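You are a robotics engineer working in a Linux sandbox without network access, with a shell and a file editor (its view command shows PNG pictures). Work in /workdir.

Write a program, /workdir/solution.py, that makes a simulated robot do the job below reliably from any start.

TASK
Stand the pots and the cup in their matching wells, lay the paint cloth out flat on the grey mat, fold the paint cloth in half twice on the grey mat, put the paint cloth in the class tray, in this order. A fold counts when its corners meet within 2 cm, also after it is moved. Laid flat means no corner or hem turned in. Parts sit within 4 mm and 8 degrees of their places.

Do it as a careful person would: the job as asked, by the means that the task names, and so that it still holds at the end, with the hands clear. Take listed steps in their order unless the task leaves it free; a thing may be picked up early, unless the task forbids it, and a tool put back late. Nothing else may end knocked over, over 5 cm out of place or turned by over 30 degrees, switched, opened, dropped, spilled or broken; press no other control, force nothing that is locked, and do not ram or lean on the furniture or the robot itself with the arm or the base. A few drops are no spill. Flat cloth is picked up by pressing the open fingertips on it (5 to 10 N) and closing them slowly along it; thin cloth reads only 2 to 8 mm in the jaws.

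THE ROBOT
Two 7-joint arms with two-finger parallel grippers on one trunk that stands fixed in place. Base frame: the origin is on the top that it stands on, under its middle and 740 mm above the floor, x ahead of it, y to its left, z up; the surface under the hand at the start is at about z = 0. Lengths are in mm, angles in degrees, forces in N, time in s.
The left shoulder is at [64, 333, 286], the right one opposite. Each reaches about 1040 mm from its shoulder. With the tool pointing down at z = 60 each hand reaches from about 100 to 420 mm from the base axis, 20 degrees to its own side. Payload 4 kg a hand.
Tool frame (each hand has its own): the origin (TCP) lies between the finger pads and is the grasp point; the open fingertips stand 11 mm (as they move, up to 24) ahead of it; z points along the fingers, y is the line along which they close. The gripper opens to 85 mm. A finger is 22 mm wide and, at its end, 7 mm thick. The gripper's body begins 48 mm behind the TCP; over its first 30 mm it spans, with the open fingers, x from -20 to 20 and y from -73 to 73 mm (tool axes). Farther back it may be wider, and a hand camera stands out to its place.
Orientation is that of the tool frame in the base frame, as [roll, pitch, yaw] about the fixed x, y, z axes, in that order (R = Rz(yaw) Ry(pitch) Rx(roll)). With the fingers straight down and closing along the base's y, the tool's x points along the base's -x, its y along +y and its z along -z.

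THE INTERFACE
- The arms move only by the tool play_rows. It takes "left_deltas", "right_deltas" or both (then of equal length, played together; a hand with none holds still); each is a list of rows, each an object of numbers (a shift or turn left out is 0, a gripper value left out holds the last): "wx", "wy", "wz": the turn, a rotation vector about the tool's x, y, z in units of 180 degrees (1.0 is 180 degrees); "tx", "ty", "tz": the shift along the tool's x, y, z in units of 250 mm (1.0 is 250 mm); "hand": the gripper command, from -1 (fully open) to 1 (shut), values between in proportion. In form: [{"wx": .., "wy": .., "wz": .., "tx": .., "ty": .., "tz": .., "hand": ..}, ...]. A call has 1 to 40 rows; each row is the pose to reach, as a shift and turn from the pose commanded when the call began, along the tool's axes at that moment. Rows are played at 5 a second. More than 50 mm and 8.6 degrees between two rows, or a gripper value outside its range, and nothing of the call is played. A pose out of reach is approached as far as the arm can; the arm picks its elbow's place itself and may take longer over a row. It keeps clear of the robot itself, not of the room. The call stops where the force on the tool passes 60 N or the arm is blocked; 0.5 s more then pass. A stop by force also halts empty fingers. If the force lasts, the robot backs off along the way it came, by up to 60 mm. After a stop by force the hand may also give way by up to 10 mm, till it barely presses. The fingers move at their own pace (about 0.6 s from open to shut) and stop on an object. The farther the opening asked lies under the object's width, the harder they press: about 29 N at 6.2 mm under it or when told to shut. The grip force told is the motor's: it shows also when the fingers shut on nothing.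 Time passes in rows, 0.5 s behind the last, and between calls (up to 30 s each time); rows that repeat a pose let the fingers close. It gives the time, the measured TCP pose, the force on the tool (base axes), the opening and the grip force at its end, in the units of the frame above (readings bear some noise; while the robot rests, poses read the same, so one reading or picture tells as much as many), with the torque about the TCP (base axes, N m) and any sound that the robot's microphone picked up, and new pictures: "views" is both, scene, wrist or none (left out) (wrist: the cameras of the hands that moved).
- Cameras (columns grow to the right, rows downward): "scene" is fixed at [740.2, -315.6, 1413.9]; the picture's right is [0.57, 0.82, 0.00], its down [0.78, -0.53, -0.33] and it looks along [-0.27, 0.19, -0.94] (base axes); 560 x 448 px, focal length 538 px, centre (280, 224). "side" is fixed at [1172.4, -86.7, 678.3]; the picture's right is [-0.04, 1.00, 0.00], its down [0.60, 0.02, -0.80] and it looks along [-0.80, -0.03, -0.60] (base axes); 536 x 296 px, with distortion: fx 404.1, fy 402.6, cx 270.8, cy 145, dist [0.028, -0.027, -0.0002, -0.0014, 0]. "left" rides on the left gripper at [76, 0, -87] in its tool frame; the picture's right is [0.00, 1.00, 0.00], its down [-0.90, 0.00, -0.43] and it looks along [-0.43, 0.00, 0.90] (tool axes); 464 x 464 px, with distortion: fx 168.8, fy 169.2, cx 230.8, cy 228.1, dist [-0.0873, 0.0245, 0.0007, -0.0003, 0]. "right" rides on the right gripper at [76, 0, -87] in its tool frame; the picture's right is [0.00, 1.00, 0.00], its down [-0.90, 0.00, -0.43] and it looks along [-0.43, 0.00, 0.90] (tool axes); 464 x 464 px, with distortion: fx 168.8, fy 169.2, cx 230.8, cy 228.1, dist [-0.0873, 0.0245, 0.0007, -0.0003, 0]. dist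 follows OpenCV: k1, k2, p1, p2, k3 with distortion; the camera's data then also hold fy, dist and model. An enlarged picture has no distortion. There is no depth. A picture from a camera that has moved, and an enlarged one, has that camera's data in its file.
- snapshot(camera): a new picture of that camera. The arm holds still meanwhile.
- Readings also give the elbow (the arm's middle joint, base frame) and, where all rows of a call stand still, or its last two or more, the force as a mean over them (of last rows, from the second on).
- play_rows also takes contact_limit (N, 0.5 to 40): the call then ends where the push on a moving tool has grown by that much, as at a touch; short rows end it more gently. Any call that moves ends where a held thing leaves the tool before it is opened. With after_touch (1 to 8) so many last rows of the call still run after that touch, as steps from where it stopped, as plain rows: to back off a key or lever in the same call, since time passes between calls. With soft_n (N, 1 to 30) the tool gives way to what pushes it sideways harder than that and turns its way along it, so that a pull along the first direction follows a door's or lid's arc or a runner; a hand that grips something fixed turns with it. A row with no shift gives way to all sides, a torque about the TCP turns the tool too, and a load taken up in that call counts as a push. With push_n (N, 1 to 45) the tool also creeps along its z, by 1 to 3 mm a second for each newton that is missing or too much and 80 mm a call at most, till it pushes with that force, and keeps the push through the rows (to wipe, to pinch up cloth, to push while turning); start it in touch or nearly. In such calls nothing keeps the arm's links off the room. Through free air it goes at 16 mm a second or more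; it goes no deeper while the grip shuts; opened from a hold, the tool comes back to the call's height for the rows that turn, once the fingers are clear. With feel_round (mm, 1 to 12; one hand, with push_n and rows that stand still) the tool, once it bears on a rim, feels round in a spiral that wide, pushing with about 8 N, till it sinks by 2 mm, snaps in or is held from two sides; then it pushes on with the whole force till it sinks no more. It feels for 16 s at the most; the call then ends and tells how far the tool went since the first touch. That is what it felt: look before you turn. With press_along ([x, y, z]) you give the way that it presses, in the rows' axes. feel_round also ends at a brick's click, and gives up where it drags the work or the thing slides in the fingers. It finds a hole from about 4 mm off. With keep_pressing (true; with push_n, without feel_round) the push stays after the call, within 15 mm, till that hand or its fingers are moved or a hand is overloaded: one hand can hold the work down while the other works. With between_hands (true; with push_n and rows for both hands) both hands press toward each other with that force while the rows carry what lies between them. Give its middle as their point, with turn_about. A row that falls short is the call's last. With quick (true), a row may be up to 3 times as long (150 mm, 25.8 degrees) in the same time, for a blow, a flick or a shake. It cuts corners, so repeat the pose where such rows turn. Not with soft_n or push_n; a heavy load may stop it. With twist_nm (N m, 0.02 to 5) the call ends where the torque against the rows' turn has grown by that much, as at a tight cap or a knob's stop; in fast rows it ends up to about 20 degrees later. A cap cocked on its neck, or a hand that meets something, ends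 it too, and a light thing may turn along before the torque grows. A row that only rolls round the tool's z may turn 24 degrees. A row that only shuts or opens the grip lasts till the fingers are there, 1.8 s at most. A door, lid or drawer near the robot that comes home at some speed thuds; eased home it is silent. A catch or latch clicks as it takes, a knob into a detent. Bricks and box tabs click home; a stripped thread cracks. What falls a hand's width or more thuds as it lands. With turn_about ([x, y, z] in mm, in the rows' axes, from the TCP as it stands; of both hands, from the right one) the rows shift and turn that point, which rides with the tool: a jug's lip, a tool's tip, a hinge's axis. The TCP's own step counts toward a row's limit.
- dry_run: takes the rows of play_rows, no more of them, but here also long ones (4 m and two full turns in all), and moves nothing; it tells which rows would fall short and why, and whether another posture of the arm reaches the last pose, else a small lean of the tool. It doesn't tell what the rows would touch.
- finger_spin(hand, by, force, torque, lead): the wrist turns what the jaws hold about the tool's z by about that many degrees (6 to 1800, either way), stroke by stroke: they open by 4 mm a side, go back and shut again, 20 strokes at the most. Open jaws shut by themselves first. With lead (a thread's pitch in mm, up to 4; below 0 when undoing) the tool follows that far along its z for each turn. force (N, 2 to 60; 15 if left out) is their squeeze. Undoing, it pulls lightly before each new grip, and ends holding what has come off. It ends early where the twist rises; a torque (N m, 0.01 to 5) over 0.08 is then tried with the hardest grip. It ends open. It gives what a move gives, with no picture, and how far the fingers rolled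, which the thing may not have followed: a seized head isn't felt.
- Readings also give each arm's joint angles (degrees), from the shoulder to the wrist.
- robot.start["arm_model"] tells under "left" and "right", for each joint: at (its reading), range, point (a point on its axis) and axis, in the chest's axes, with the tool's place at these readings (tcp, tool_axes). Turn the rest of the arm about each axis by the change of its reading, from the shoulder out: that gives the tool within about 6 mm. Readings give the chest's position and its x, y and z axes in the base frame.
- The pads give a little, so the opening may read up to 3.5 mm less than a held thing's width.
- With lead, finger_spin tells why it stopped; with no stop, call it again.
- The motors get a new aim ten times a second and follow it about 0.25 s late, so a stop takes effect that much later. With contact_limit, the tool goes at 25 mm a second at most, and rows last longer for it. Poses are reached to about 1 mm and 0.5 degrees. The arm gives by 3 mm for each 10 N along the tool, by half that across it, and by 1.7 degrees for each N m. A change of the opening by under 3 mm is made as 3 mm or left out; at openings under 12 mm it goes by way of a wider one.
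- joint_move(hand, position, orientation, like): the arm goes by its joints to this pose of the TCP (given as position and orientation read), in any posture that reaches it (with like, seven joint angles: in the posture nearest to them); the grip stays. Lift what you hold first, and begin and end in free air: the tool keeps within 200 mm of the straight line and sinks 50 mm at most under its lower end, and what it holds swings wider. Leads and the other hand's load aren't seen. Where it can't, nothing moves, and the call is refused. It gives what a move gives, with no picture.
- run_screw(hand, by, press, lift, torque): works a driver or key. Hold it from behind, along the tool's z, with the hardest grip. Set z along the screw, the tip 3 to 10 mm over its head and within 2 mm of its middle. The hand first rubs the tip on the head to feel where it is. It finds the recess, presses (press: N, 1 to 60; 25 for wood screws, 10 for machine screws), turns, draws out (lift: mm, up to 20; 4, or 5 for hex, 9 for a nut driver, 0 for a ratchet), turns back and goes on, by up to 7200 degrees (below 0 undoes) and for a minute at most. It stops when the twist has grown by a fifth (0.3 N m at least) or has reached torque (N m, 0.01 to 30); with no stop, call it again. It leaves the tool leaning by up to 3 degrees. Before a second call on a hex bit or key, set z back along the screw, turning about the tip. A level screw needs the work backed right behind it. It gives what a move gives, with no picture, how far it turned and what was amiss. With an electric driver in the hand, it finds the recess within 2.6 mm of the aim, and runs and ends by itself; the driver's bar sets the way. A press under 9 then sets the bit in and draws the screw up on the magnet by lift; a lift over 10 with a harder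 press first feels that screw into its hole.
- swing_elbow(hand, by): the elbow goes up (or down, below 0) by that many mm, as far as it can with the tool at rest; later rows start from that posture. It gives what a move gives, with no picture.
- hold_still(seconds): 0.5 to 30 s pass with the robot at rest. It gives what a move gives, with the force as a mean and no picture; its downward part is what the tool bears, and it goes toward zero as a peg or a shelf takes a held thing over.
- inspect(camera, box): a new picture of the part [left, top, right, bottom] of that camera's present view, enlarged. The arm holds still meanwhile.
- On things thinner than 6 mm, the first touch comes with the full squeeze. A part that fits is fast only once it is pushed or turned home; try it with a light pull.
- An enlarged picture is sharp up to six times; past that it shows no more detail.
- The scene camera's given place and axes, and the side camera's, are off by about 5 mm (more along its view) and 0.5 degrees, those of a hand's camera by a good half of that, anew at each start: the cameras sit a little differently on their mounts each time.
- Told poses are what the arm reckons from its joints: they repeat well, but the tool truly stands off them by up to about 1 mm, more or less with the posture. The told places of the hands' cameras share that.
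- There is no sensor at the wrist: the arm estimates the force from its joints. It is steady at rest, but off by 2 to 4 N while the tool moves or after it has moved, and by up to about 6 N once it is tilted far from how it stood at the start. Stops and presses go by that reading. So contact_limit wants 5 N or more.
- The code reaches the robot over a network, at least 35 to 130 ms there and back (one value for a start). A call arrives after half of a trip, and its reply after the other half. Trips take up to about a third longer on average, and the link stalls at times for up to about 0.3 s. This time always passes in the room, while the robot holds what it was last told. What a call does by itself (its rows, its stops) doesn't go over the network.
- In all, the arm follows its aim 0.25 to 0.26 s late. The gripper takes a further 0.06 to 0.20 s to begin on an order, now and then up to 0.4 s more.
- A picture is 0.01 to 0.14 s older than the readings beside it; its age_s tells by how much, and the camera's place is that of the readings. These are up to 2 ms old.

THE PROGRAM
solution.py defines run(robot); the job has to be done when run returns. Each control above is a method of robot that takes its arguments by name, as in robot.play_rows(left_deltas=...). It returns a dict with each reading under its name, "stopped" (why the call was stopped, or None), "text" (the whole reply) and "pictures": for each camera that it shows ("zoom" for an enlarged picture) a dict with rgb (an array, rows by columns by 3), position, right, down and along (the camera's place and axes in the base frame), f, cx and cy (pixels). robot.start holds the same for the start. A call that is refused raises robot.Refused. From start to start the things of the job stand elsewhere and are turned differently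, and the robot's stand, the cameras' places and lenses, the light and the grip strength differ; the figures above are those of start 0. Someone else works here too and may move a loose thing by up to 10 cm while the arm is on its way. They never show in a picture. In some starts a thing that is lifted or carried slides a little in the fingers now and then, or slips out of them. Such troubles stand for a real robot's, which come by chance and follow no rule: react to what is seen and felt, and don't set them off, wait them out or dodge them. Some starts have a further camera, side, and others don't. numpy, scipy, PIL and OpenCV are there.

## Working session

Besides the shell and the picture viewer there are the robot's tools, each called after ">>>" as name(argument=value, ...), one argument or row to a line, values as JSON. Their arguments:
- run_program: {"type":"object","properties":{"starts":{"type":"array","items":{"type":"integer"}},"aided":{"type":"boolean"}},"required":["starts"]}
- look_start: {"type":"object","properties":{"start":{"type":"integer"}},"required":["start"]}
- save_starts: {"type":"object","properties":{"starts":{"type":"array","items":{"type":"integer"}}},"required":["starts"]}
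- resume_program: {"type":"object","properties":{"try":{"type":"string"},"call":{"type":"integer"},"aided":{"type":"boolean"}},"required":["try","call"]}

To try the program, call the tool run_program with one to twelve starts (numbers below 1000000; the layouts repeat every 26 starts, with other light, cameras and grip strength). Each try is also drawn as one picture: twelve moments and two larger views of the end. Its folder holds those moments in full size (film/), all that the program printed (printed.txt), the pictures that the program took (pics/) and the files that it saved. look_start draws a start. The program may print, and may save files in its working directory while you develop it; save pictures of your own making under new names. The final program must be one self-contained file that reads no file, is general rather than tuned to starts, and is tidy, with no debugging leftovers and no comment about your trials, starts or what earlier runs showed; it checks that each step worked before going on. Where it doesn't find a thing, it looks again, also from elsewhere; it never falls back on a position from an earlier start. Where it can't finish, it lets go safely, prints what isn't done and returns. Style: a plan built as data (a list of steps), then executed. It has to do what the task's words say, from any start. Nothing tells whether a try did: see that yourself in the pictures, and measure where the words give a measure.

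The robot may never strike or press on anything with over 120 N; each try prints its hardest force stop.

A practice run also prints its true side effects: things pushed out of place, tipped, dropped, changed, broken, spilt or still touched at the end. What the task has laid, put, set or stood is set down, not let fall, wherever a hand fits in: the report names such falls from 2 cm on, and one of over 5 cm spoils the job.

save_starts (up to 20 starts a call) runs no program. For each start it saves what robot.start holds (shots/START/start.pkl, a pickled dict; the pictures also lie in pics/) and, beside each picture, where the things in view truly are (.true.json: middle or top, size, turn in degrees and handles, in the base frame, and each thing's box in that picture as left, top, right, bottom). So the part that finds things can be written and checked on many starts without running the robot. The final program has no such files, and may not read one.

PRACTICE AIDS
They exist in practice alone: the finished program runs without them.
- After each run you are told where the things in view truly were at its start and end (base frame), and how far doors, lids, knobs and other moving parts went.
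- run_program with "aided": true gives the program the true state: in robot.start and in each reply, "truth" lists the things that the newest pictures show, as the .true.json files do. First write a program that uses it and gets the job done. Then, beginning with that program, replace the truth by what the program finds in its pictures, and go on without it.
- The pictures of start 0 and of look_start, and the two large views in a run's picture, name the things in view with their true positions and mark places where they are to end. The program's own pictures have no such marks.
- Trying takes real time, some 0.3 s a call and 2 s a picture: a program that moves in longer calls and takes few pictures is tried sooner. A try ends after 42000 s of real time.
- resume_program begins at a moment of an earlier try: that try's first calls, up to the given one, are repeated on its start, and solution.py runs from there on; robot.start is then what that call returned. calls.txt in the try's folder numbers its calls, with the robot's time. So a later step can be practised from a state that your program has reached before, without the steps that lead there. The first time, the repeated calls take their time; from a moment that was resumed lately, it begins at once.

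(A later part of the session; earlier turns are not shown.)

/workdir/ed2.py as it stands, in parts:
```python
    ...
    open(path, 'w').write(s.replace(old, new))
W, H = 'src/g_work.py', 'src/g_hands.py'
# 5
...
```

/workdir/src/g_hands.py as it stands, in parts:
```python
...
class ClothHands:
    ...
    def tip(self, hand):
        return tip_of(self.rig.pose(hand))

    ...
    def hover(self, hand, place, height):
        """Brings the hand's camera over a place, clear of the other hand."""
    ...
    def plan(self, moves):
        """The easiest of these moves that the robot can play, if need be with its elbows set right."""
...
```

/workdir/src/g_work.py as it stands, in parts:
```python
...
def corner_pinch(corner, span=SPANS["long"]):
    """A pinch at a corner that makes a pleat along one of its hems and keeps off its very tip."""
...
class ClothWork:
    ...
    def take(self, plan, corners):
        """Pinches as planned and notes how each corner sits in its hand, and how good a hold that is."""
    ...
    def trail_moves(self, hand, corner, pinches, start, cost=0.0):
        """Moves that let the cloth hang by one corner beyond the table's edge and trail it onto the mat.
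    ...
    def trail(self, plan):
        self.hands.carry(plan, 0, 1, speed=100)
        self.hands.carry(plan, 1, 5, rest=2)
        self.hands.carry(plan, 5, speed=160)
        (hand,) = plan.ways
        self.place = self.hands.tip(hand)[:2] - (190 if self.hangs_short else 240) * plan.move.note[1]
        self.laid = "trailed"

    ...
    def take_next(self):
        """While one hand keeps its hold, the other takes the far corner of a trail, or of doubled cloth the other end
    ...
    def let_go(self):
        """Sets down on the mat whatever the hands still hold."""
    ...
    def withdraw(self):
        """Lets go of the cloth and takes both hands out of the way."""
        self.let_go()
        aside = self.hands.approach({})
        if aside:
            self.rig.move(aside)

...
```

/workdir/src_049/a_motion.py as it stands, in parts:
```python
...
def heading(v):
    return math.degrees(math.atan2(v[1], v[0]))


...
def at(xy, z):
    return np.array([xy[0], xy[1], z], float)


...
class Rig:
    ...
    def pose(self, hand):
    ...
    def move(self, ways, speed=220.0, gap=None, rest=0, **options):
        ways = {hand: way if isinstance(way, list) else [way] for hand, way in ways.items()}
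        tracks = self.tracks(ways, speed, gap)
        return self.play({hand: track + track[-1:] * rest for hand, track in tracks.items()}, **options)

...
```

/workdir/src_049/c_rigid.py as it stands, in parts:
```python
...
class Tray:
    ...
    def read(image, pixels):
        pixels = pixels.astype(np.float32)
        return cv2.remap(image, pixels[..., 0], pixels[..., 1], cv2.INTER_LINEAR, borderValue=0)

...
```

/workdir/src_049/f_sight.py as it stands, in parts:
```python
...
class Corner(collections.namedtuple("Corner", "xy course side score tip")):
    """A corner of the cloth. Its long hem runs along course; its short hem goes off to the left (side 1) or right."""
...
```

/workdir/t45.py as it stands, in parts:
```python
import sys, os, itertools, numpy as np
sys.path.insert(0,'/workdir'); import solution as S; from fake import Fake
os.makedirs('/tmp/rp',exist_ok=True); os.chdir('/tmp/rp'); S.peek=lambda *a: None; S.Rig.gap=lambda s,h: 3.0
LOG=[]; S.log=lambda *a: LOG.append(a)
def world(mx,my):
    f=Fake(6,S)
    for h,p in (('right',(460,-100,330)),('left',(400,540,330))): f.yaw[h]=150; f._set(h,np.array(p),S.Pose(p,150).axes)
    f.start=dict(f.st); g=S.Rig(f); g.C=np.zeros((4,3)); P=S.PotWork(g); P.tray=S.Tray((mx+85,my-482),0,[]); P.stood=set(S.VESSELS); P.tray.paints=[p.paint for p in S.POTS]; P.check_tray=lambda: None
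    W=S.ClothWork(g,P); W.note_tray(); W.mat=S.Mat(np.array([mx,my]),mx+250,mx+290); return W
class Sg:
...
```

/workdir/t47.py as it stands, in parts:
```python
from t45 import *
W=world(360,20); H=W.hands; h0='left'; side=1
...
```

```bash
cd /workdir; cat src/d_pots.py
```

```text
CAMERA_ON_TOOL = np.array([76.0, 0.0, -87.0])
PARK = {"left": Pose((400, 540, 330), 150), "right": Pose((460, -470, 330), 110)}
REST = Pose((420, -250, 250), 180)
ROBOT_POSTS = np.array([(0, 0, 48, 50), (52, -11, 15, 105), (52, 11, 15, 105), (25, 0, 28, 105), (-10, 0, 28, 200),
                        (-50, 0, 32, 400), (-100, 0, 50, 900), (60, -330, 58, 340), (60, 330, 58, 340)], float)
SURVEY_LOOKS = [[((400, -330), 90), ((290, -130), 130)],
                [((520, -150), 90), ((360, -430), 60), ((230, -30), 170)],
                [((560, -400), 120), ((400, 50), 120), ((300, -200), 200)]]
TILTS = (0, -4, 4, *range(-56, -7, 8), *range(8, 57, 8))


def other(hand):
    return HANDS[hand == "left"]


def look_pose(hand, target, height, yaw):
    """The pose in which the hand's camera stands straight over a place."""
    pose = Pose((0, 0, 0), yaw)
    return wound(hand, pose.but(p=at(target, height) - pose.axes @ CAMERA_ON_TOOL))


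def tool_pose(hand, point, yaw, tilt, depth):
    """The pose with a point this far ahead of the TCP, tilted about the line along which the jaws close."""
    pose = Pose((0, 0, 0), yaw, tilt * along(yaw))
    return wound(hand, pose.but(p=point - depth * pose.axes[:, 2]))


@functools.lru_cache
def hand_balls(gap):
    """Balls (x, y, z, radius in the tool frame) that cover the open hand and the wrist."""
    balls = [(0, 0, -68, 21), (76, 0, -87, 25), (40, 0, -100, 25), (0, 0, -112, 38), (0, 0, -145, 46),
             (0, 0, -190, 50), (60, 0, -170, 35), (0, 0, -250, 50), (0, 0, -310, 60)]
    for side in (-1, 1):
        balls += [(x, side * (gap / 2 + 3.5), z, 4) for x in (-8, 0, 8) for z in (20, 12)]
        balls += [(0, side * (gap / 2 + 6), -2, 12), (0, side * (gap / 2 + 16), -32, 18)]
        balls += [(0, side * y, -68, 21) for y in (25, 48)]
    return np.array(balls, float)


def clearance(pose, gap, posts):
    """The least room between the hand and upright posts (x, y, radius, top)."""
    balls = hand_balls(gap)
    centres = pose.p + balls[:, :3] @ pose.axes.T
    beside = np.hypot(centres[:, :1] - posts[:, 0], centres[:, 1:2] - posts[:, 1]) - posts[:, 2]
    above = centres[:, 2:] - posts[:, 3]
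    distance = np.where((beside > 0) | (above > 0), np.hypot(np.maximum(beside, 0), np.maximum(above, 0)),
                        np.maximum(beside, above))
    return float((distance - balls[:, 3:]).min(initial=1000.0))


def cloth_posts(views):
    """Upright posts that fill the heap of cloth."""
    grid = Grid(*TABLE, 4.0)
    seen = [view.sample(view.clear, grid.points()) for view in views]
    tops = np.zeros(grid.x.shape)
    for z in (5, 20, 35):
        cloth = [view.sample(np.maximum(view.paints["beige"], view.paints["red"]), grid.points(z)) for view in views]
        likely = np.min([1 - shown * (1 - share) for shown, share in zip(seen, cloth)], axis=0) * np.max(seen, axis=0)
        labels, _ = ndimage.label(ndimage.binary_opening(cv2.blur(likely, (3, 3)) > 0.4, np.ones((3, 3))))
        tops[labels == 1 + np.argmax(np.bincount(labels.ravel(), minlength=2)[1:])] = z + 10
    tops = np.maximum(tops, np.minimum(80, 8 * ndimage.distance_transform_edt(tops > 0)))
    keep = (tops > 0) & (np.indices(tops.shape) % 2 == 0).all(axis=0)
    return np.column_stack([grid.x[keep], grid.y[keep], np.full(keep.sum(), 7.0), tops[keep]])


class Hold:
    """How a vessel sits in a hand: at which of its heights, how far ahead of the TCP, and at what tilt."""

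    def __init__(self, hand, vessel, lie, yaw, tilt, slope, depth):
        self.hand, self.vessel, self.tilt, self.slope, self.depth = hand, vessel, tilt, slope, depth
        self.level = vessel.height / 2 if slope else vessel.height - 14
        self.hang = math.hypot(vessel.height / 2, vessel.rim) if slope else self.level
        self.width = 2 * float(np.interp((self.level + 11) / vessel.height, *vessel.profile))
        self.open = round(2 * vessel.rim + 16)
        self.point = lie.centre + (self.level - vessel.height / 2) * lie.axis
        self.grasp = tool_pose(hand, self.point, yaw, tilt, depth)

    def pose(self, point, yaw, slope):
        """The hand's pose that has the held point there, with the vessel at that slope."""
        return tool_pose(self.hand, point, yaw, self.tilt - self.slope + slope, self.depth)


Goal = collections.namedtuple("Goal", "point yaw slope in_well")


class PotWork:
    """Stands the pots and the cup in their wells."""

    def __init__(self, rig):
        self.rig = rig
        self.tray = None
        self.lies = {}
        self.stood = set()
        self.upset = set()
        self.ruled_out = collections.defaultdict(list)
        self.cloth = np.zeros((0, 4))

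    def way_to(self, hand, pose):
        """A way for the hand that stays above everything on the table."""
        here = self.rig.pose(hand)
        if norm((pose.p - here.p)[:2]) < 15 and abs(pose.yaw - here.yaw) < 15:
            return [pose]
        lifted = here.but(z=max(here.p[2], 115))
        return [lifted] + swing(hand, lifted, pose.but(z=max(pose.p[2], 115))) + [pose]

    def look(self, hand, pose, gap=None):
        self.rig.move({hand: self.way_to(hand, pose)}, gap=gap, rest=1, views="wrist")
        return self.rig.view(hand)

    def park(self, hand):
        if norm(self.rig.pose(hand).p - PARK[hand].p) > 30:
            self.rig.move({hand: self.way_to(hand, PARK[hand])})

    def barred(self, vessel):
        """Circles in which the vessel isn't looked for from afar."""
        wells = [(*self.tray.well(v), 36) for v in VESSELS if v is vessel or vessel not in self.upset]
        heap = [post[:3] for post in self.cloth if post[3] > 40 and vessel not in self.upset]
        return wells + heap + [post[:3] for post in ROBOT_POSTS] + self.ruled_out[vessel]

    def survey(self, looks):
        """Looks over the table from above and notes where the vessels and the cloth are."""
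        rig, views = self.rig, []
        for target, yaw in looks:
            here = {hand: rig.pose(hand) for hand in HANDS}
            goal = {"right": look_pose("right", target, 400, yaw), "left": PARK["left"]}
            rig.move({hand: [here[hand].but(z=max(here[hand].p[2], 150)), goal[hand]] for hand in HANDS},
                     gap=FULL_GAP, rest=1, views="wrist")
            views.append(rig.view("right"))
        self.cloth = cloth_posts(views)
        self.tray = self.tray or find_tray(views)
        for vessel in (set(VESSELS) - self.stood) if self.tray else ():
            place, sure = find_vessel(views, vessel, Grid(*TABLE, 3.0), self.barred(vessel))
            log("survey", vessel.name, place, round(sure, 2), true_xy(rig, vessel))  #D
            if sure > 0.35:
                self.lies[vessel] = Lie(at(place, vessel.height / 2), UP, 0.0)

    def look_at_tray(self, yaw, height, target=Tray.DOTS[2]):
        view = self.look("right", look_pose("right", self.tray.place(target), height, yaw))
        dots = find_dots(view, self.tray, 10)
        moved = find_tray([view], self.tray.paints) if len(dots) < 3 else None
        if moved and (not dots or len(find_dots(view, moved, 10)) > len(dots)):
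            self.tray, dots = moved, find_dots(view, moved, 10)
        return view, dots

    def find_wells(self):
        """Finds the tray; its marks, seen closely from several sides, also tell how the camera sits."""
        for looks in SURVEY_LOOKS:
            self.survey(looks)
            sightings = []
            for yaw, height in ((90, 260), (90, 190), (175, 190), (260, 200)) if self.tray else ():
                view, dots = self.look_at_tray(yaw, height)
                if len(dots) >= 3:
                    sightings.append((view, dots))
                    self.tray = fit_tray(self.tray, sightings[-1:], False)[0]
            if len(sightings) >= 2:
                tray, mount, miss = fit_tray(self.tray, sightings, True)
                log("tray", tray.centre.round(2), round(tray.yaw, 2), tray.paints, mount.round(2), miss)  #D
                if miss < 2:
                    self.tray, self.rig.mount["right"] = tray, mount
                    return
            self.tray = None
        raise Trouble("the tray's wells weren't found")

    def check_tray(self, vessel=POTS[2]):
        """Looks where the tray is now; returns that view, which shows the vessel's well from the side."""
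        yaw = self.tray.yaw + (90 if self.rig.pose("right").yaw < 180 else 270)
        target = (-13.0, (Tray.DOTS[2, 1] + self.tray.local(self.tray.well(vessel))[1]) / 2)
        for height in (200, 380, 200):
            view, dots = self.look_at_tray(yaw, height, target)
            if len(dots) >= 3 and height < 300:
                tray = fit_tray(self.tray, [(view, dots)], False)[0]
                log("  tray check", len(dots), (tray.dots() - self.tray.dots())[[0, 4], :2].round(1).tolist())  #D
                if np.abs(tray.dots() - self.tray.dots()).max() > 0.8:
                    self.tray = tray
                break
        return view

    def tray_stays(self):
        """Whether the marks that show past the held vessel are still where they were."""
        view = self.rig.view("right")
        misses = [norm(pixel - view.pixels(self.tray.dots()[k])) for k, pixel in find_dots(view, self.tray, 10).items()]
        log("  dots", np.round(misses, 2))  #D
        return bool(misses) and np.median(misses) < 2.5

    def posts(self, but):
        """The table, the tray and the other vessels."""
        posts = [(300, 0, 2000, 0), (*self.tray.place(Tray.BAY), 135, Tray.FLOOR)]
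        posts += [(*self.tray.place((u, v)), 15, Tray.TOP) for u in (-106, -90, -74) for v in np.linspace(-109, 109, 15)]
        walls = [(117, v) for v in range(-120, 121, 6)] + [(u, v) for u in range(-60, 120, 6) for v in (-120, 120)]
        posts += [(*self.tray.place(uv), 4, Tray.TOP) for uv in walls]
        for vessel, lie in self.lies.items():
            radius = vessel.rim + 1 + norm(lie.axis[:2]) * vessel.height / 3
            posts += [(*lie.centre[:2], radius, lie.centre[2] + vessel.height / 2)] * (vessel is not but)
        posts += [(*self.tray.well(v), v.rim + 1, v.height + Tray.FLOOR) for v in self.stood - {but}]
        return np.array(posts, float)

    def holds(self, hand, vessel, lie):
        """The ways to grip the vessel that leave room for the hand, each with its cost."""
        slope = math.degrees(math.acos(np.clip(lie.axis[2], -1, 1)))
        turns = [(heading(lie.axis), slope), (heading(lie.axis) + 180, -slope)]
        if abs(lie.axis[2]) > 0.98:
            turns = [(yaw, end) for yaw in range(0, 360, 10) for end in ((0,) if slope < 90 else (180, -180))]
        posts, here, found = self.posts(vessel), self.rig.pose(hand), []
        near = self.cloth[np.linalg.norm(self.cloth[:, :2] - lie.centre[:2], axis=1) < vessel.rim + 45, :2]
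        best_depth = 21 if len(near) and len(turns) > 2 else 13
        for (yaw, slope), tilt, depth in itertools.product(turns, TILTS, (13, 17, 21, 24)[:4 if len(turns) == 2 else 3]):
            hold = Hold(hand, vessel, lie, yaw, tilt, slope, depth)
            spare = posture(hand, hold.grasp)[1]
            if spare < 2 or depth == 17 and not slope:
                continue
            room, own, soft = (clearance(hold.grasp, hold.open, some) for some in (posts, ROBOT_POSTS, self.cloth))
            fingers = hold.point[:2] + np.outer((-1, 1), hold.open / 2 * along(yaw + 90))
            on_cloth = (np.linalg.norm(near[:, None] - fingers, axis=2) < 20).sum()
            if room > 1.5 and own > -14:
                found.append((2.0 * max(14 - room, 0) * (not slope) + 1.5 * max(20 - own, 0) + 3.0 * max(8 - soft, 0)
                              + 0.5 * abs(tilt) + 0.08 * max(18 - spare, 0) ** 2 + 3.0 * abs(depth - best_depth)
                              + 3.0 * on_cloth + 0.03 * abs(hold.grasp.yaw - here.yaw), hold))
        return sorted(found, key=lambda option: option[0])

    def best_goal(self, hold, wells=True):
        """Where to take a held vessel, with the cost: its well, else upright on the mat, else lying there."""
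        vessel, posts, options = hold.vessel, self.posts(hold.vessel), []
        if wells and hold.hand == "right" and not hold.slope:
            point = at(self.tray.well(vessel), Tray.FLOOR + hold.level)
            options += [(0, Goal(point, self.tray.yaw + turn, 0, True)) for turn in (90, 270)]
        for spot in (self.tray.place((u, v)) for v in (310, 390) for u in (-60, -150, 30)):
            if all(norm(lie.centre[:2] - spot) > 90 for v, lie in self.lies.items() if v is not vessel):
                bearing = heading(spot - SHOULDER[hold.hand][:2])
                options += [(100, Goal(at(spot, hold.level), bearing + turn, 0, False)) for turn in range(30, 331, 30)]
                options += [(200, Goal(at(spot, vessel.rim), bearing + turn, math.copysign(90, hold.slope), False))
                            for turn in (90, 270) if hold.slope]
        ranked = sorted(((cost + 0.05 * abs(hold.pose(*goal[:3]).yaw - hold.grasp.yaw), goal) for cost, goal in options
                         if abs(hold.tilt - hold.slope + goal.slope) < 73), key=lambda option: option[0])
        for cost, goal in ranked:
            poses = [hold.pose(goal.point, goal.yaw, slope) for slope in (goal.slope, hold.slope)]
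            if (min(posture(hold.hand, pose)[1] for pose in poses) > (6 if goal.in_well else 14)
                    and clearance(poses[0], round(hold.width + 10), posts) > 1):
                return cost, goal
        return math.inf, None

    def carry_way(self, hold, start, goal):
        """The way of a held vessel to over its goal, just clear of what stands between."""
        hand, options = hold.hand, []
        posts = np.vstack([self.posts(hold.vessel), self.cloth])
        over = hold.pose(goal.point, goal.yaw, hold.slope)
        round_the_heap = hold.pose(at(self.tray.place((-80, 160)), 0), goal.yaw, hold.slope)
        for stops in ([start, over], [start, round_the_heap, over])[:1 + goal.in_well]:
            way = [start] + [pose for a, b in zip(stops, stops[1:]) for pose in swing(hand, a, b)]
            poses = [a.toward(b, share) for a, b in zip(way, way[1:]) for share in np.linspace(0, 1, 6)]
            line = np.array([pose.p + hold.depth * pose.axes[:, 2] for pose in poses])[:, :2]
            gaps = np.linalg.norm(line[:, None] - posts[:, :2], axis=2) - posts[:, 2] - hold.vessel.rim
            close = gaps.min(axis=0) < np.clip(np.minimum(gaps[0], gaps[-1]) - 4, 2, 20)
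            z = posts[close, 3].max() + 10 + hold.hang - hold.depth * start.axes[2, 2]
            z = max(z, hold.grasp.p[2] + 12)
            while z < 200 and min(clearance(pose.but(z=z), round(hold.width), posts) for pose in poses[::2]) < 7:
                z += 10
            options.append((z + 0.15 * np.linalg.norm(np.diff(line, axis=0), axis=1).sum(), [p.but(z=z) for p in way]))
        way = min(options, key=lambda option: option[0])[1]
        if goal.slope != hold.slope:
            high = at(goal.point, hold.hang + 10)
            way += [hold.pose(high, goal.yaw, slope) for slope in np.linspace(hold.slope, goal.slope, 5)]
        return way

    def plan(self, hand, vessel, lie):
        """A hold and a goal for which the robot finds the whole way in reach, or None."""
        holds, refused = self.holds(hand, vessel, lie), []
        while holds and len(refused) < 12:
            options = []
            for cost, hold in holds:
                if options and cost > min(option[0] for option in options):
                    break
                more, goal = self.best_goal(hold)
                options.append((cost + more, hold, goal))
            _, hold, goal = min(options, key=lambda option: option[0])
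            if goal is None:
                break
            log("  try", hand, round(hold.grasp.yaw), hold.tilt, round(hold.slope), hold.depth, goal, round(_, 1))  #D
            way = self.way_to(hand, hold.grasp.shifted(50 * UP)) + [hold.grasp]
            if self.rig.reachable({hand: way + self.carry_way(hold, hold.grasp, goal) + [hold.pose(*goal[:3])]}):
                return hold, goal
            refused.append(hold)
            if len(refused) != 2 or not self.rig.reset_elbow(hand, PARK[hand] if hand == "left" else REST):
                holds = [(cost, h) for cost, h in holds
                         if abs(h.grasp.yaw - hold.grasp.yaw) > 25 or abs(h.tilt - hold.tilt) > 10]
        return None

    def sight(self, hold, lie):
        """Hovers over a standing vessel and tells where the hand's camera sees it, or None."""
        vessel = hold.vessel
        view = self.look(hold.hand, hold.grasp.but(z=vessel.height + 50), hold.open)
        place, sure = find_vessel([view], vessel, Grid.around(lie.centre, 170, 2.0), self.barred(vessel))
        seen = fit_vessel([view], vessel, at(place, vessel.height / 2), UP, (5, 0, 0))
        log("  sight", vessel.name, round(sure, 2), seen.centre.round(1), round(seen.score, 2), true_xy(self.rig, vessel))  #D
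        return seen if sure > 0.4 and seen.score > (0.75 if norm(seen.centre - lie.centre) < 30 else 0.5) else None

    def examine(self, vessel, near):
        """Looks at a vessel closely from three sides; returns how it lies, or None."""
        hand, views = "right", []
        posts, target = np.vstack([self.posts(vessel), self.cloth, ROBOT_POSTS]), at(near, 25)
        poses = [tool_pose(hand, target, yaw, tilt, depth) for yaw in range(0, 360, 20)
                 for tilt in range(-40, 41, 10) for depth in (85, 130)]
        poses = [pose for pose in poses if posture(hand, pose)[1] > 10 and clearance(pose, FULL_GAP, posts) > 20]
        for _ in range(9):
            def merit(pose):
                camera = pose.p + pose.axes @ CAMERA_ON_TOOL - target
                apart = min((norm(unit(camera) - unit(view.position - target)) for view in views), default=0.0)
                return (min(apart, 0.7) + 0.5 * min(unit(camera)[2], 0.85) - norm(camera) / 400
                        - norm(pose.lean) / 300 - abs(pose.yaw - self.rig.pose(hand).yaw) / 1200)

            if len(views) == 3 or not poses:
                break
            pose = max(poses, key=merit)
            poses = [p for p in poses if abs(p.yaw - pose.yaw) > 25 or norm(p.lean - pose.lean) > 15]
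            if self.rig.reachable({hand: self.way_to(hand, pose)}):
                views.append(self.look(hand, pose, FULL_GAP))
        lie = fit_any_lie(views, vessel, near) if len(views) > 1 else None
        log("  examine", vessel.name, len(views), lie, true_xy(self.rig, vessel))  #D
        return lie if lie and lie.score > 0.72 else None

    def lower(self, hand, pose):
        """Goes down to a pose or to the first touch; returns how high above the pose that was."""
        for _ in range(4):
            before = self.rig.now[hand + "_ft_force"][2]
            stopped = self.rig.move({hand: pose}, speed=25, contact_limit=8)
            if not stopped or self.rig.now[hand + "_ft_force"][2] > min(before + 3, 4):
                break
        return self.rig.pose(hand).p[2] - pose.p[2]

    def grip(self, hold):
        """Closes the hand on the vessel; tells whether it holds it."""
        rig, hand = self.rig, hold.hand
        rig.move({hand: self.way_to(hand, hold.grasp.shifted(32 * UP))}, gap=hold.open)
        if self.lower(hand, hold.grasp) < 4:
            rig.move({hand: hold.grasp}, gap=hold.width - hold.vessel.squeeze, rest=1)
            if self.holding(hold) and rig.gap(hand) < 2 * hold.vessel.rim + 3:
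                return True
        self.let_go(hold)
        return False

    def holding(self, hold):
        return self.rig.gap(hold.hand) > hold.width - hold.vessel.squeeze + 1.8

    def let_go(self, hold):
        here = self.rig.pose(hold.hand)
        gap = 2 * hold.vessel.rim + 10
        self.rig.play({hold.hand: [(here, gap)] * 2 + [(here.shifted(k * 15 * UP), gap) for k in (1, 2, 4)]})

    def insert(self, hold, goal):
        """Lowers the held vessel into its well; tells whether it went in."""
        rig, hand = self.rig, hold.hand
        if not self.tray_stays():
            self.check_tray(hold.vessel)
            goal = goal._replace(point=at(self.tray.well(hold.vessel), goal.point[2]),
                                 yaw=goal.yaw + wrap(2 * (self.tray.yaw + 90 - goal.yaw)) / 2)
            rig.move({hand: self.way_to(hand, hold.pose(*goal[:3]).shifted(60 * UP))})
        floor = hold.pose(*goal[:3]).shifted(-2 * UP)
        height = self.lower(hand, floor)
        log("  insert height", round(height, 2))  #D
        if 7 < height < 32 and self.holding(hold):
            down = [float(v) for v in rig.pose(hand).axes.T @ -UP]
            rig.move({hand: rig.pose(hand)}, rest=1, push_n=10, feel_round=4, press_along=down)
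            log("  felt", round(rig.pose(hand).p[2] - floor.p[2], 1))  #D
            return rig.pose(hand).p[2] - floor.p[2] < max(9, height - 10)
        return height <= 7

    def carry(self, hold, goal):
        """Takes the held vessel to its goal; returns the place at which it was set down, or None."""
        rig, hand = self.rig, hold.hand
        while goal:
            rig.move({hand: self.carry_way(hold, rig.pose(hand), goal)}, speed=170, rest=1, views="wrist")
            log("  over goal", goal.point.round(1), true_xy(rig, hold.vessel))  #D
            if not self.holding(hold):
                break
            if not goal.in_well:
                self.lower(hand, hold.pose(*goal[:3]).shifted(-4 * UP))
            elif not self.insert(hold, goal) and self.holding(hold):
                log("  insert failed")  #D
                rig.move({hand: rig.pose(hand).shifted(20 * UP)})
                goal = self.best_goal(hold, wells=False)[1]
                continue
            held = self.holding(hold)
            self.let_go(hold)
            return goal.point if held else None
        log("  DROPPED")  #D
        self.let_go(hold)
        return None

    def is_seated(self, vessel, view):
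        """Whether the view shows the vessel upright in its well."""
        shown = vessel._replace(height=vessel.height + Tray.FLOOR - Tray.TOP, foot=vessel.foot + 1.2)
        centre = at(self.tray.well(vessel), Tray.TOP + shown.height / 2)
        lie = fit_vessel([view], shown, centre, UP, (3, 0, 0))
        log("  seated?", vessel.name, (lie.centre - centre)[:2].round(1), round(lie.score, 2), round(stands_out(view, self.tray, vessel), 2), true_xy(self.rig, vessel))  #D
        return lie.score > 0.6 and norm(lie.centre - centre) < 4 and stands_out(view, self.tray, vessel) > 0.3

    def in_well(self, vessel, lie):
        seat = at(self.tray.well(vessel), Tray.FLOOR + vessel.height / 2)
        return norm(lie.centre - seat) < 4 and lie.axis[2] > math.cos(math.radians(7))

    def restand(self):
        """Looks at the wells once more, and stands again what is no longer in its own."""
        view = self.check_tray(POTS[0])
        self.stood = {vessel for vessel in VESSELS if self.is_seated(vessel, view)}
        for vessel in VESSELS:
            if vessel not in self.stood:
                self.lies[vessel] = Lie(at(self.tray.well(vessel), vessel.height / 2), UP, 0.0)
                self.stand(vessel)

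    def locate(self, vessel, searches):
        """Searches for a vessel whose place isn't known; at last it may be at its own well."""
        self.survey(SURVEY_LOOKS[searches % len(SURVEY_LOOKS)])
        if vessel in self.upset and (vessel not in self.lies or searches % 2):
            self.lies[vessel] = Lie(at(self.tray.well(vessel), vessel.height / 2), UP, 0.0)

    def stand(self, vessel):
        searches = misses = 0
        for _ in range(24):
            overtime()  #D
            if vessel not in self.lies:
                self.locate(vessel, searches)
                searches += 1
                continue
            lie = noted = self.lies.pop(vessel)
            if vessel in self.upset:
                at_tray = norm(noted.centre[:2] - self.tray.centre) < 200
                seated = at_tray and self.is_seated(vessel, self.check_tray(vessel))
                lie = None if seated else self.examine(vessel, noted.centre)
                if seated or lie and lie.score > 0.85 and self.in_well(vessel, lie):
                    self.stood.add(vessel)
                    log("STOOD", vessel.name, self.rig.now["t"])  #D
                    return
                if lie is None:
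                    self.ruled_out[vessel].append((*noted.centre[:2], 25))
                    continue
            plan = self.plan("right", vessel, lie)
            if plan is None:
                self.park("right")
                plan = self.plan("left", vessel, lie)
            if plan is None:
                self.ruled_out[vessel].append((*lie.centre[:2], 25))
                continue
            hold, goal = plan
            if vessel not in self.upset:
                lie = self.sight(hold, noted)
                if lie is None or norm(lie.centre - noted.centre) > 15:
                    self.lies[vessel] = lie or noted
                    self.upset |= {vessel} if lie is None else set()
                    self.park("left")
                    continue
                hold = Hold(hold.hand, vessel, lie, hold.grasp.yaw, hold.tilt, 0, hold.depth)
            if self.grip(hold):
                place = self.carry(hold, goal)
            else:
                misses += 1
                place = hold.point if misses % 2 else None
            self.park("left")
            self.ruled_out[vessel].clear()
            self.upset.add(vessel)
            if place is not None:
                self.lies[vessel] = Lie(at(place, vessel.height / 2), UP, 0.0)
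        raise Trouble("the %s isn't in its well" % vessel.name)
```

```bash
cd /workdir; python3 - <<'EOF'
def sub(path, old, new):
    s = open(path).read()
    assert s.count(old) == 1, (path, s.count(old), old)
    open(path, 'w').write(s.replace(old, new))
sub('src/g_work.py', '''                    self.let_go()
                    mishaps = 0
''', '''                    self.let_go()
                    mishaps, self.peels = 0, max(self.peels, int(self.hangs_short))
''')
EOF
./build.sh h_plan && time python3 t45.py 2>&1 | cut -c1-260; cat src/c_rigid.py
```

```text
360 20 left 1 FAIL the hands found no way to lay the cloth down
360 20 keeper right side -1 swept 1.0 K [ 505. -216.] lean [ 0. -0.] peak [290.  89.] over the edge cost 13 9 {'left': (125, [-0.0, 0.0])} {'left': 90, 'right': 90}
360 20 keeper left side 1 swept 1.0 K [505. 216.] lean [-0.  0.] peak [290. -89.] over the edge cost 13 9 {'right': (235, [-0.0, -0.0])} {'left': 270, 'right': 270}
360 20 keeper left side -1 swept -1.0 K [355. 216.] lean [ 0. -0.] peak [570. -89.] over the edge cost 17 9 {'right': (305, [0.0, -0.0])} {'left': 90, 'right': 270}
360 220 keeper right side 1 swept -1.0 K [355. -41.] lean [0. 0.] peak [570. 264.] over the edge cost 16 9 {'left': (55, [0.0, 0.0])} {'left': 90, 'right': 270}
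360 220 keeper right side -1 swept 1.0 K [505. -41.] lean [-0. -0.] peak [290. 264.] over the edge cost 30 9 {'left': (125, [3.0, -5.0])} {'left': 90, 'right': 90}
360 220 keeper left side 1 swept 1.0 K [505. 391.] lean [ 0. -0.] peak [290.  86.] over the edge cost 13 9 {'right': (235, [-0.0, -0.0])} {'left': 270, 'right': 270}
360 220 keeper left side -1 swept -1.0 K [355. 391.] lean [-0.  0.] peak [570.  86.] over the edge cost 17 9 {'right': (305, [0.0, -0.0])} {'left': 270, 'right': 270}
410 20 keeper right side 1 swept -1.0 K [ 405. -216.] lean [-0. -0.] peak [620.  89.] over the edge cost 16 9 {'left': (55, [0.0, 0.0])} {'left': 90, 'right': 270}
410 20 keeper right side -1 swept 1.0 K [ 555. -216.] lean [0. 0.] peak [340.  89.] over the edge cost 12 9 {'left': (125, [-0.0, 0.0])} {'left': 90, 'right': 90}
410 20 keeper left side 1 swept 1.0 K [555. 216.] lean [-0.  0.] peak [340. -89.] over the edge cost 12 9 {'right': (235, [-0.0, -0.0])} {'left': 270, 'right': 270}
410 20 keeper left side -1 swept -1.0 K [405. 216.] lean [-0.  0.] peak [620. -89.] over the edge cost 16 9 {'right': (305, [0.0, -0.0])} {'left': 90, 'right': 270}
410 220 keeper right side 1 swept -1.0 K [405. -41.] lean [-0. -0.] peak [620. 264.] over the edge cost 24 9 {'left': (235, [-0.0, -0.0])} {'left': 270, 'right': 270}
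410 220 keeper right side -1 swept 1.0 K [555. -41.] lean [0. 0.] peak [340. 264.] over the edge cost 28 9 {'left': (125, [-0.0, 0.0])} {'left': 90, 'right': 90}
410 220 keeper left side 1 swept 1.0 K [555. 391.] lean [ 0. -0.] peak [340.  86.] over the edge cost 20 9 {'right': (235, [-0.0, -0.0])} {'left': 270, 'right': 270}
410 220 keeper left side -1 swept -1.0 K [405. 391.] lean [-0. -0.] peak [620.  86.] over the edge cost 24 9 {'right': (305, [0.0, -0.0])} {'left': 270, 'right': 270}

Vessel = collections.namedtuple("Vessel", "name paint foot rim height profile mouth squeeze")
Lie = collections.namedtuple("Lie", "centre axis score")
POTS = [Vessel(paint + " pot", paint, 13.6, 14.7, 44.0, ((0.79, 0.80), (13.6, 14.7)), 0.0, 6.5)
        for paint in ("black", "blue", "red", "yellow", "white")]
CUP = Vessel("cup", "green", 18.0, 22.3, 60.0, ((0.0, 1.0), (18.0, 22.3)), 20.0, 4.8)
VESSELS = [CUP] + POTS
UP = np.array([0.0, 0.0, 1.0])
TABLE = ((-100.0, -640.0), (720.0, 540.0))


class Tray:
    """The class tray. Its own axes: u from the wells to the open part, v along the wells."""

    TOP, FLOOR = 20.0, 6.0
    DOTS = np.array([(-68.0, -51.8 + 38.0 * k) for k in range(5)])
    POT_WELLS = DOTS - (24.0, 0.0)
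    CUP_WELL = np.array([-90.0, -93.4])
    BAY, BAY_SIZE = np.array([27.0, 0.0]), np.array([174.0, 234.0])

    def __init__(self, centre, yaw, paints):
        self.centre, self.yaw, self.paints = np.array(centre, float), float(yaw), list(paints)

    @property
    def axes(self):
        return np.array([along(self.yaw), along(self.yaw + 90)])

    def place(self, uv):
        return self.centre + np.asarray(uv, float) @ self.axes

    def local(self, xy):
        return (np.asarray(xy, float)[..., :2] - self.centre) @ self.axes.T

    def holds(self, xy, margin=0.0):
        """Whether these places all lie in the tray's open part."""
        return bool((np.abs(self.local(xy) - self.BAY) < self.BAY_SIZE / 2 + margin).all())

    def well(self, vessel):
        return self.place(self.CUP_WELL if vessel is CUP else self.POT_WELLS[self.paints.index(vessel.paint)])

    def dots(self):
        return np.column_stack([self.place(self.DOTS), np.full(5, self.TOP)])


def find_tray(views, known=None):
    """The tray by its row of painted wells and the dots beside them, or None. known is their order, if seen before."""
    grid = Grid((150, -700), (700, 0), 3.0)
    paints = [pot.paint for pot in POTS]
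    wells, dots = {}, {}
    for paint in paints + [CUP.paint]:
        wells[paint] = np.zeros(grid.x.shape, np.float32)
        dots[paint] = np.zeros(grid.x.shape, np.float32)
        for view in views:
            seen = view.paints[paint] * view.clear
            floor = view.sample(seen, grid.points(Tray.FLOOR + 2))
            top = view.sample(seen, grid.points(Tray.TOP))
            wells[paint] += np.maximum(grid.ring_mean(floor, 9) - 2 * grid.ring_mean(floor, 32, 26), 0)
            dots[paint] += np.maximum(grid.ring_mean(top, 3.1) - 2 * grid.ring_mean(top, 12, 8), 0)
    allowed = np.array([[not known or known[k] == paint for paint in paints] for k in range(5)])[..., None, None]
    best = (0.0, None)
    for yaw in np.arange(-45.0, 45.1, 2.5):
        axes = Tray((0, 0), yaw, paints).axes
        middle = Tray.POT_WELLS[2]

        def moved(image, uv):
            return ndimage.shift(image, -np.round((uv - middle) @ axes / grid.step), order=0)

        marks = allowed * np.array([[np.sqrt(moved(wells[p], well) + moved(dots[p], dot)) for p in paints]
                                    for well, dot in zip(Tray.POT_WELLS, Tray.DOTS)])
        place, score = grid.peak(marks.max(axis=1).sum(axis=0) + np.sqrt(moved(wells[CUP.paint], Tray.CUP_WELL)))
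        if score > best[0]:
            row, column = np.round(grid.cell(place)).astype(int)
            fit = marks[:, :, row, column]
            order = optimize.linear_sum_assignment(-fit)[1]
            if np.sort(fit[range(5), order])[2 if known else 1] > 0.35:
                best = (score, Tray(place - middle @ axes, yaw, known or [paints[k] for k in order]))
    return best[1]


def vessel_map(view, vessel, grid):
    """How well this vessel, standing at each place of the grid, matches the view."""
    seen = view.paints[vessel.paint] * view.clear
    top = view.sample(seen, grid.points(vessel.height))
    body = view.sample(seen, grid.points(vessel.height / 2))
    inside = 0.75 * grid.ring_mean(top, vessel.rim - 2) + 0.25 * grid.ring_mean(body, vessel.foot - 4)
    beside = grid.ring_mean(top, vessel.rim + 12, vessel.rim + 4)
    sides = grid.ring_mean(body, vessel.rim + 30, vessel.rim + 20)
    sides += grid.ring_mean(view.sample(view.paints["teal"], grid.points(vessel.height)), 60, 20)
    return np.maximum(inside - 0.4 * beside - 1.5 * np.maximum(beside - 0.3, 0) - 2 * np.maximum(sides - 0.15, 0), 0)


def find_vessel(views, vessel, grid, barred):
    """The likeliest place of a standing vessel outside the barred circles, and how sure that is."""
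    maps = [ndimage.maximum_filter(vessel_map(view, vessel, grid), 3) for view in views]
    looks = sum(view.sample(view.clear, grid.points(vessel.height)) for view in views)
    score = (np.max(maps, axis=0) + sum(maps)) / (1 + np.maximum(looks, 1))
    for x, y, radius in barred:
        score[np.hypot(grid.x - x, grid.y - y) < radius] = 0
    return grid.peak(cv2.blur(score, (3, 3)))


def find_dots(view, tray, reach):
    """The pixels of those of the tray's dots that show near where they are expected."""
    found = {}
    for k, (dot, paint) in enumerate(zip(tray.dots(), tray.paints)):
        grid = Grid.around(dot, reach + 14, 0.5)
        points = grid.points(Tray.TOP)
        seen = view.sample(view.paints[paint] * view.clear, points)
        score = grid.ring_mean(seen, 3.0) - grid.ring_mean(seen, 8.0, 6.0)
        place, sure = grid.peak(score * (np.hypot(grid.x - dot[0], grid.y - dot[1]) < reach))
        if sure < 0.25:
            continue
        colour = view.sample(view.rgb, points)
        for _ in range(2):
            distance = np.hypot(grid.x - place[0], grid.y - place[1])
            wood = np.median(colour[(distance > 5.8) & (distance < 7.0)], axis=0)
            tint = np.median(colour[distance < 2.5], axis=0) - wood
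            weight = ramp((colour - wood) @ tint / (tint @ tint), 0.25, 0.75) * (distance < 6.5)
            place = np.array([(weight * grid.x).sum(), (weight * grid.y).sum()]) / max(weight.sum(), 1e-6)
        if 35 < weight.sum() * grid.step ** 2 < 85:
            found[k] = view.pixels(at(place, Tray.TOP))
    return found


def fit_tray(tray, sightings, with_mount):
    """The tray that fits the dots seen, the camera's error on its mount, and the worst miss in pixels."""
    def parts(x):
        return Tray(x[:2], x[2], tray.paints), (x[3:] if with_mount else np.zeros(6))

    def misses(x):
        fitted, error = parts(x)
        return np.concatenate([view.remounted(error).pixels(fitted.dots()[k]) - pixel
                               for view, dots in sightings for k, pixel in dots.items()])

    def cost(x):
        return np.concatenate([misses(x) / 0.25, parts(x)[1] / (3.0, 3.0, 3.0, 0.3, 0.3, 0.3)])

    x = optimize.least_squares(cost, [*tray.centre, tray.yaw] + [0.0] * 6 * with_mount, loss="soft_l1").x
    return *parts(x), float(np.abs(misses(x)).max())


def outline(view, vessel, centres, axes):
    """The pixels round the vessel for each of many poses, and which of them are in sight."""
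    def rows(values):
        return np.broadcast_to(values, (len(centres), np.shape(values)[-1]))

    toward = view.position - centres
    level = (toward * axes).sum(axis=1, keepdims=True)
    distance = np.linalg.norm(toward - level * axes, axis=1, keepdims=True) + 1e-6
    front = (toward - level * axes) / distance
    level = level + vessel.height / 2
    ratio = (vessel.foot + (vessel.rim - vessel.foot) * level / vessel.height) / distance
    side = np.arccos(np.clip(ratio, -1, 1))
    up, sweep = np.linspace(0.03, 0.97, 14), np.linspace(0.03, 0.97, 16)
    radius = np.interp(up, *vessel.profile)
    top_end = np.where(level > vessel.height, 2 * np.pi - side, -side)
    foot_end = np.where(level < 0, side - 2 * np.pi, side)
    parts = [(side + 0 * up, radius, up, ratio < 1),
             (side + (top_end - side) * sweep, vessel.rim + 0 * sweep, 1 + 0 * sweep, (ratio < 1) | (level > 0)),
             (-side + 0 * up, radius[::-1], up[::-1], ratio < 1),
             (-side + (foot_end + side) * sweep, vessel.foot + 0 * sweep, 0 * sweep, (ratio < 1) | (level < 0))]
    if vessel.mouth:
        parts.append((np.linspace(0, 6.0, 22), np.full(22, vessel.mouth), np.ones(22), level > vessel.height + 10))
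    curves = []
    for angle, reach, share, shown in parts:
        angle, reach, share = (rows(values)[..., None] for values in (angle, reach, share))
        points = (centres[:, None] + (share - 0.5) * vessel.height * axes[:, None]
                  + reach * (np.cos(angle) * front[:, None] + np.sin(angle) * np.cross(axes, front)[:, None]))
        curves.append((view.pixels(points), shown))
    return curves


def agreement(view, vessel, centres, axes, width):
    """How well the vessel's outline lies on edges of the view, with its paint inside, in each pose."""
    def read(image, pixels):
        pixels = pixels.astype(np.float32)
        return cv2.remap(image, pixels[..., 0], pixels[..., 1], cv2.INTER_LINEAR, borderValue=0)

    middle = view.pixels(centres)[:, None]
    paint, total, length = view.paints[vessel.paint], 0.0, 0.0
    for number, (pixels, shown) in enumerate(outline(view, vessel, centres, axes)):
        step = np.gradient(pixels, axis=1)
        size = np.linalg.norm(step, axis=2) + 1e-6
        normal = step[..., ::-1] * (1, -1) / size[..., None]
        normal *= width * np.sign((normal * (pixels - middle)).sum(axis=2, keepdims=True))
        inner, outer = pixels - normal, pixels + normal
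        value = np.sqrt(np.linalg.norm(read(view.shade, inner) - read(view.shade, outer), axis=2))
        if number < 4:
            value += 0.25 * (read(paint, inner) + read(paint, (pixels + middle) / 2) - 2 * read(paint, pixels + 2 * normal))
        weight = size * shown
        total += (weight * np.where(read(view.clear, pixels) > 0.99, value, 0.45)).sum(axis=1)
        length += weight.sum(axis=1)
    return total / length


def fit_vessel(views, vessel, centre, axis, spread, rounds=9):
    """The centre and axis that agree best with the views, near the given ones, and that agreement.

    spread tells how far to search: level, in height, and in the axis' direction."""
    chance = np.random.default_rng(0)
    for scale in 0.62 ** np.arange(rounds):
        centres = centre + chance.normal(size=(240, 3)) * (spread[0], spread[0], spread[1]) * scale
        axes = axis + chance.normal(size=(240, 3)) * spread[2] * scale
        axes /= np.linalg.norm(axes, axis=1, keepdims=True)
        score = np.mean([agreement(view, vessel, centres, axes, max(1.0, 3.5 * scale)) for view in views], axis=0)
        best = np.argsort(-score)[:8]
        centre, axis = centres[best].mean(axis=0), unit(axes[best].mean(axis=0))
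    return Lie(centre, axis, float(score[best[0]]))


def stands_out(view, tray, vessel):
    """The share of its paint in that part of a seated vessel's top which shows beside its well."""
    top = at(tray.well(vessel), Tray.FLOOR + vessel.height)
    points = Grid.around(top, vessel.rim, 1.0).points(top[2])
    behind = points + (points - view.position) * (top[2] - Tray.TOP) / (view.position[2] - top[2])
    part = ((np.linalg.norm(points - top, axis=2) < vessel.rim - 3) & (view.sample(view.clear, points) > 0.99)
            & (np.linalg.norm((behind - top)[..., :2], axis=2) > vessel.rim + 2))
    return float(view.sample(view.paints[vessel.paint], points)[part].sum() / max(part.sum(), 20))


def lid_step(views, lie):
    """How much more a pot's outline steps out at the end its axis points to than at the other."""
    places = np.concatenate([first + np.arange(5.0) for first in (-19.5, -8.0, 4.0, 15.5)])
    shifts, radii = np.meshgrid(places, np.arange(10.5, 17.5, 0.2))
    steps = []
    for view, sign in itertools.product(views, (-1, 1)):
        toward = view.position - lie.centre
        front = toward - (toward @ lie.axis) * lie.axis
        if norm(front) > 45:
            out = unit(sign * np.cross(lie.axis, unit(front)) + unit(front) * 14.0 / norm(front))
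            shade = view.sample(view.shade, lie.centre + shifts[..., None] * lie.axis + radii[..., None] * out)
            edges = np.linalg.norm(np.gradient(shade, axis=0), axis=2).reshape(len(radii), 4, -1).mean(axis=2)
            found = radii[np.argmax(edges, axis=0), 0]
            steps += [found[3] - found[2], found[1] - found[0]]
    return float(np.sum([step for step in steps if abs(step) < 2]))


def fit_any_lie(views, vessel, near):
    """The pose of a vessel that may stand, lean or lie, from close views from several sides."""
    grid = Grid.around(near, 70, 2.0)

    def blob(z):
        seen = [view.sample(view.paints[vessel.paint] * view.clear, grid.points(z)) for view in views]
        place, score = grid.peak(sum(grid.ring_mean(s, vessel.rim + 3) - grid.ring_mean(s, 50, 38) for s in seen))
        return score, at(place, z)

    centre = max(map(blob, range(16, 90, 6)), key=lambda found: found[0])[1]
    ways = [UP, -UP] + [unit(at(along(a), rise)) for a in range(0, 360, 45) for rise in (0.0, 1.0)]
    starts = [(centre, way) for way in ways] + [(centre - vessel.height / 3 * UP, UP)]
    fits = sorted((fit_vessel(views, vessel, *start, (8, 8, 0.25), 6) for start in starts), key=lambda fit: -fit.score)
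    best = max((fit_vessel(views, vessel, fit.centre, sign * fit.axis, (1.5, 2, 0.08), 7)
                for fit in fits[:3] for sign in (1, -1)), key=lambda fit: fit.score)
    if not vessel.mouth and lid_step(views, best) < (0 if abs(best.axis[2]) < 0.9 else -1.5 * best.axis[2]):
        best = fit_vessel(views, vessel, best.centre, -best.axis, (1, 1, 0.05), 6)
    return best
real	0m4.411s
user	0m4.548s
sys	0m0.057s
```

```bash
cd /workdir; mkdir -p /tmp/old && (cd src_049 && cat a_motion.py b_camera.py c_rigid.py d_pots.py f_sight.py g_hands.py g_work.py x_dev.py h_plan.py > /tmp/old/solution.py); sed "s#sys.path.insert(0,'/workdir'); import solution as S#sys.path.insert(0,'/tmp/old'); import solution as S; sys.path.insert(0,'/workdir')#" t45.py > /tmp/old/t45o.py; cd /tmp/old && python3 t45o.py | cut -c1-200 | head -3; cd /workdir; cat > t54.py <<'EOF'
from t45 import *
import collections
res=collections.Counter()
for (mx,my),h0,side,course in itertools.product([(360,20),(360,220),(410,20),(410,220),(360,120)],S.HANDS,(1,-1),(20,110,200,290)):
    W=world(mx,my); H=W.hands; LOG.clear()
    try:
        c=S.Corner(np.array([400.,W.middle]),course,0,0.3,1.0); p=H.plan(list(W.trail_moves(h0,c,{h0:S.corner_pinch(c)},S.at(S.corner_pinch(c).xy,0)))); W.take(p,{h0:c}); W.trail(p)
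        y0=round(W.rig.pose(h0).yaw)
        way=p.move.note[1]; far=H.tip(h0)[:2]-380*way
        def sight(hand,place,r,cs=None): H.hover(hand,place,60+1.55*r); return Sg(cur)
        W.sight=sight
        cur=[S.Corner(far,S.heading(way)-side*35,side,1.0,1.0)]; W.take_next(); res['ok']+=1
    except S.Mishap as e: print(mx,my,h0,side,course,y0,'FAIL',e,{h:(round(W.rig.pose(h).yaw),W.rig.pose(h).p.round().tolist()) for h in S.HANDS}, W.swept); res['fail']+=1
print(res)
EOF
python3 t54.py; sed 's/from t45 import/from t45o import/' t54.py > /tmp/old/t54o.py; cd /tmp/old; python3 t54o.py
```

```text
360 20 left 1 FAIL the hands found no way to lay the cloth down
360 20 keeper right side -1 swept 1.0 K [ 505. -216.] lean [ 0. -0.] peak [290.  89.] over the edge cost 13 9 {'left': (125, [-0.0, 0.0])} {'left': 90, 'right': 90}
360 20 keeper left side 1 swept 1.0 K [505. 216.] lean [-0.  0.] peak [290. -89.] over the edge cost 13 9 {'right': (235, [-0.0, -0.0])} {'left': 270, 'right': 270}
360 20 left 1 20 70 FAIL the hands found no way to lay the cloth down {'left': (0, [400.0, 220.0, 364.0]), 'right': (260, [400.0, -220.0, 364.0])} [-1. -0.]
360 20 left 1 110 70 FAIL the hands found no way to lay the cloth down {'left': (0, [400.0, 220.0, 364.0]), 'right': (260, [400.0, -220.0, 364.0])} [-1. -0.]
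360 20 right -1 200 290 FAIL the hands found no way to lay the cloth down {'left': (100, [400.0, 220.0, 364.0]), 'right': (360, [400.0, -220.0, 364.0])} [-1. -0.]
360 20 right -1 290 290 FAIL the hands found no way to lay the cloth down {'left': (100, [400.0, 220.0, 364.0]), 'right': (360, [400.0, -220.0, 364.0])} [-1. -0.]
Counter({'ok': 76, 'fail': 4})
360 20 left 1 20 70 FAIL the hands found no way to lay the cloth down {'left': (0, [400.0, 220.0, 364.0]), 'right': (260, [400.0, -220.0, 364.0])} [-1. -0.]
360 20 left 1 110 70 FAIL the hands found no way to lay the cloth down {'left': (0, [400.0, 220.0, 364.0]), 'right': (260, [400.0, -220.0, 364.0])} [-1. -0.]
360 20 right -1 200 290 FAIL the hands found no way to lay the cloth down {'left': (100, [400.0, 220.0, 364.0]), 'right': (360, [400.0, -220.0, 364.0])} [-1. -0.]
360 20 right -1 290 290 FAIL the hands found no way to lay the cloth down {'left': (100, [400.0, 220.0, 364.0]), 'right': (360, [400.0, -220.0, 364.0])} [-1. -0.]
Counter({'ok': 76, 'fail': 4})
```

```bash
cd /workdir; d=$(ls -d runs/049_* | head -1); ls $d; sed -n 100,125p $d/calls.txt | cut -c1-250; ls $d/pics | head -20; ls $d/pics | wc -l; df -h /workdir | tail -1; python3 -m pyflakes --version; python3 -m pycodestyle --version; nproc
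```

```text
calls.txt
film
film.png
log.txt
pics
printed.txt
sight01.png
sight02.png
sight03.png
sight04.png
sight05.png
sight06.png
sight07.png
sight08.png
sight09.png
sight10.png
sight11.png
sight12.png
sight13.png
sight14.png
sight15.png
sight16.png
sight17.png
sight18.png
sight19.png
sight20.png
sight21.png
sight22.png
sight23.png
sight24.png
sight25.png
sight26.png
sight27.png
solution.py
x02_shut_left.png
x03_foldlift_left.png
100 232.1 s play_rows
101 232.1 s inspect
102 236.2 s play_rows
103 237.4 s play_rows
104 239.3 s play_rows
105 241.6 s play_rows
106 242.7 s play_rows
107 242.8 s snapshot
108 246.3 s play_rows
109 247.3 s play_rows
110 251.4 s play_rows
111 251.5 s inspect
112 252.6 s dry_run
113 256.6 s play_rows
114 259.3 s play_rows
115 267.5 s play_rows
116 269.0 s play_rows
117 273.4 s play_rows
118 275.4 s play_rows
119 275.4 s snapshot
120 277.2 s play_rows
121 281.7 s play_rows
122 281.8 s snapshot
123 283.9 s play_rows
124 286.7 s play_rows
125 286.7 s inspect
000_left.json
000_left.png
000_right.json
000_right.png
000_scene.json
000_scene.png
000_side.json
000_side.png
001_left.json
001_left.png
001_right.json
001_right.png
002_left.json
002_left.png
002_right.json
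002_right.png
004_right.json
004_right.png
005_right.json
005_right.png
248
/dev/vda        252G  5.6G   76G   7% /
2
python3.13: No module named pyflakes
python3.13: No module named pycodestyle
```

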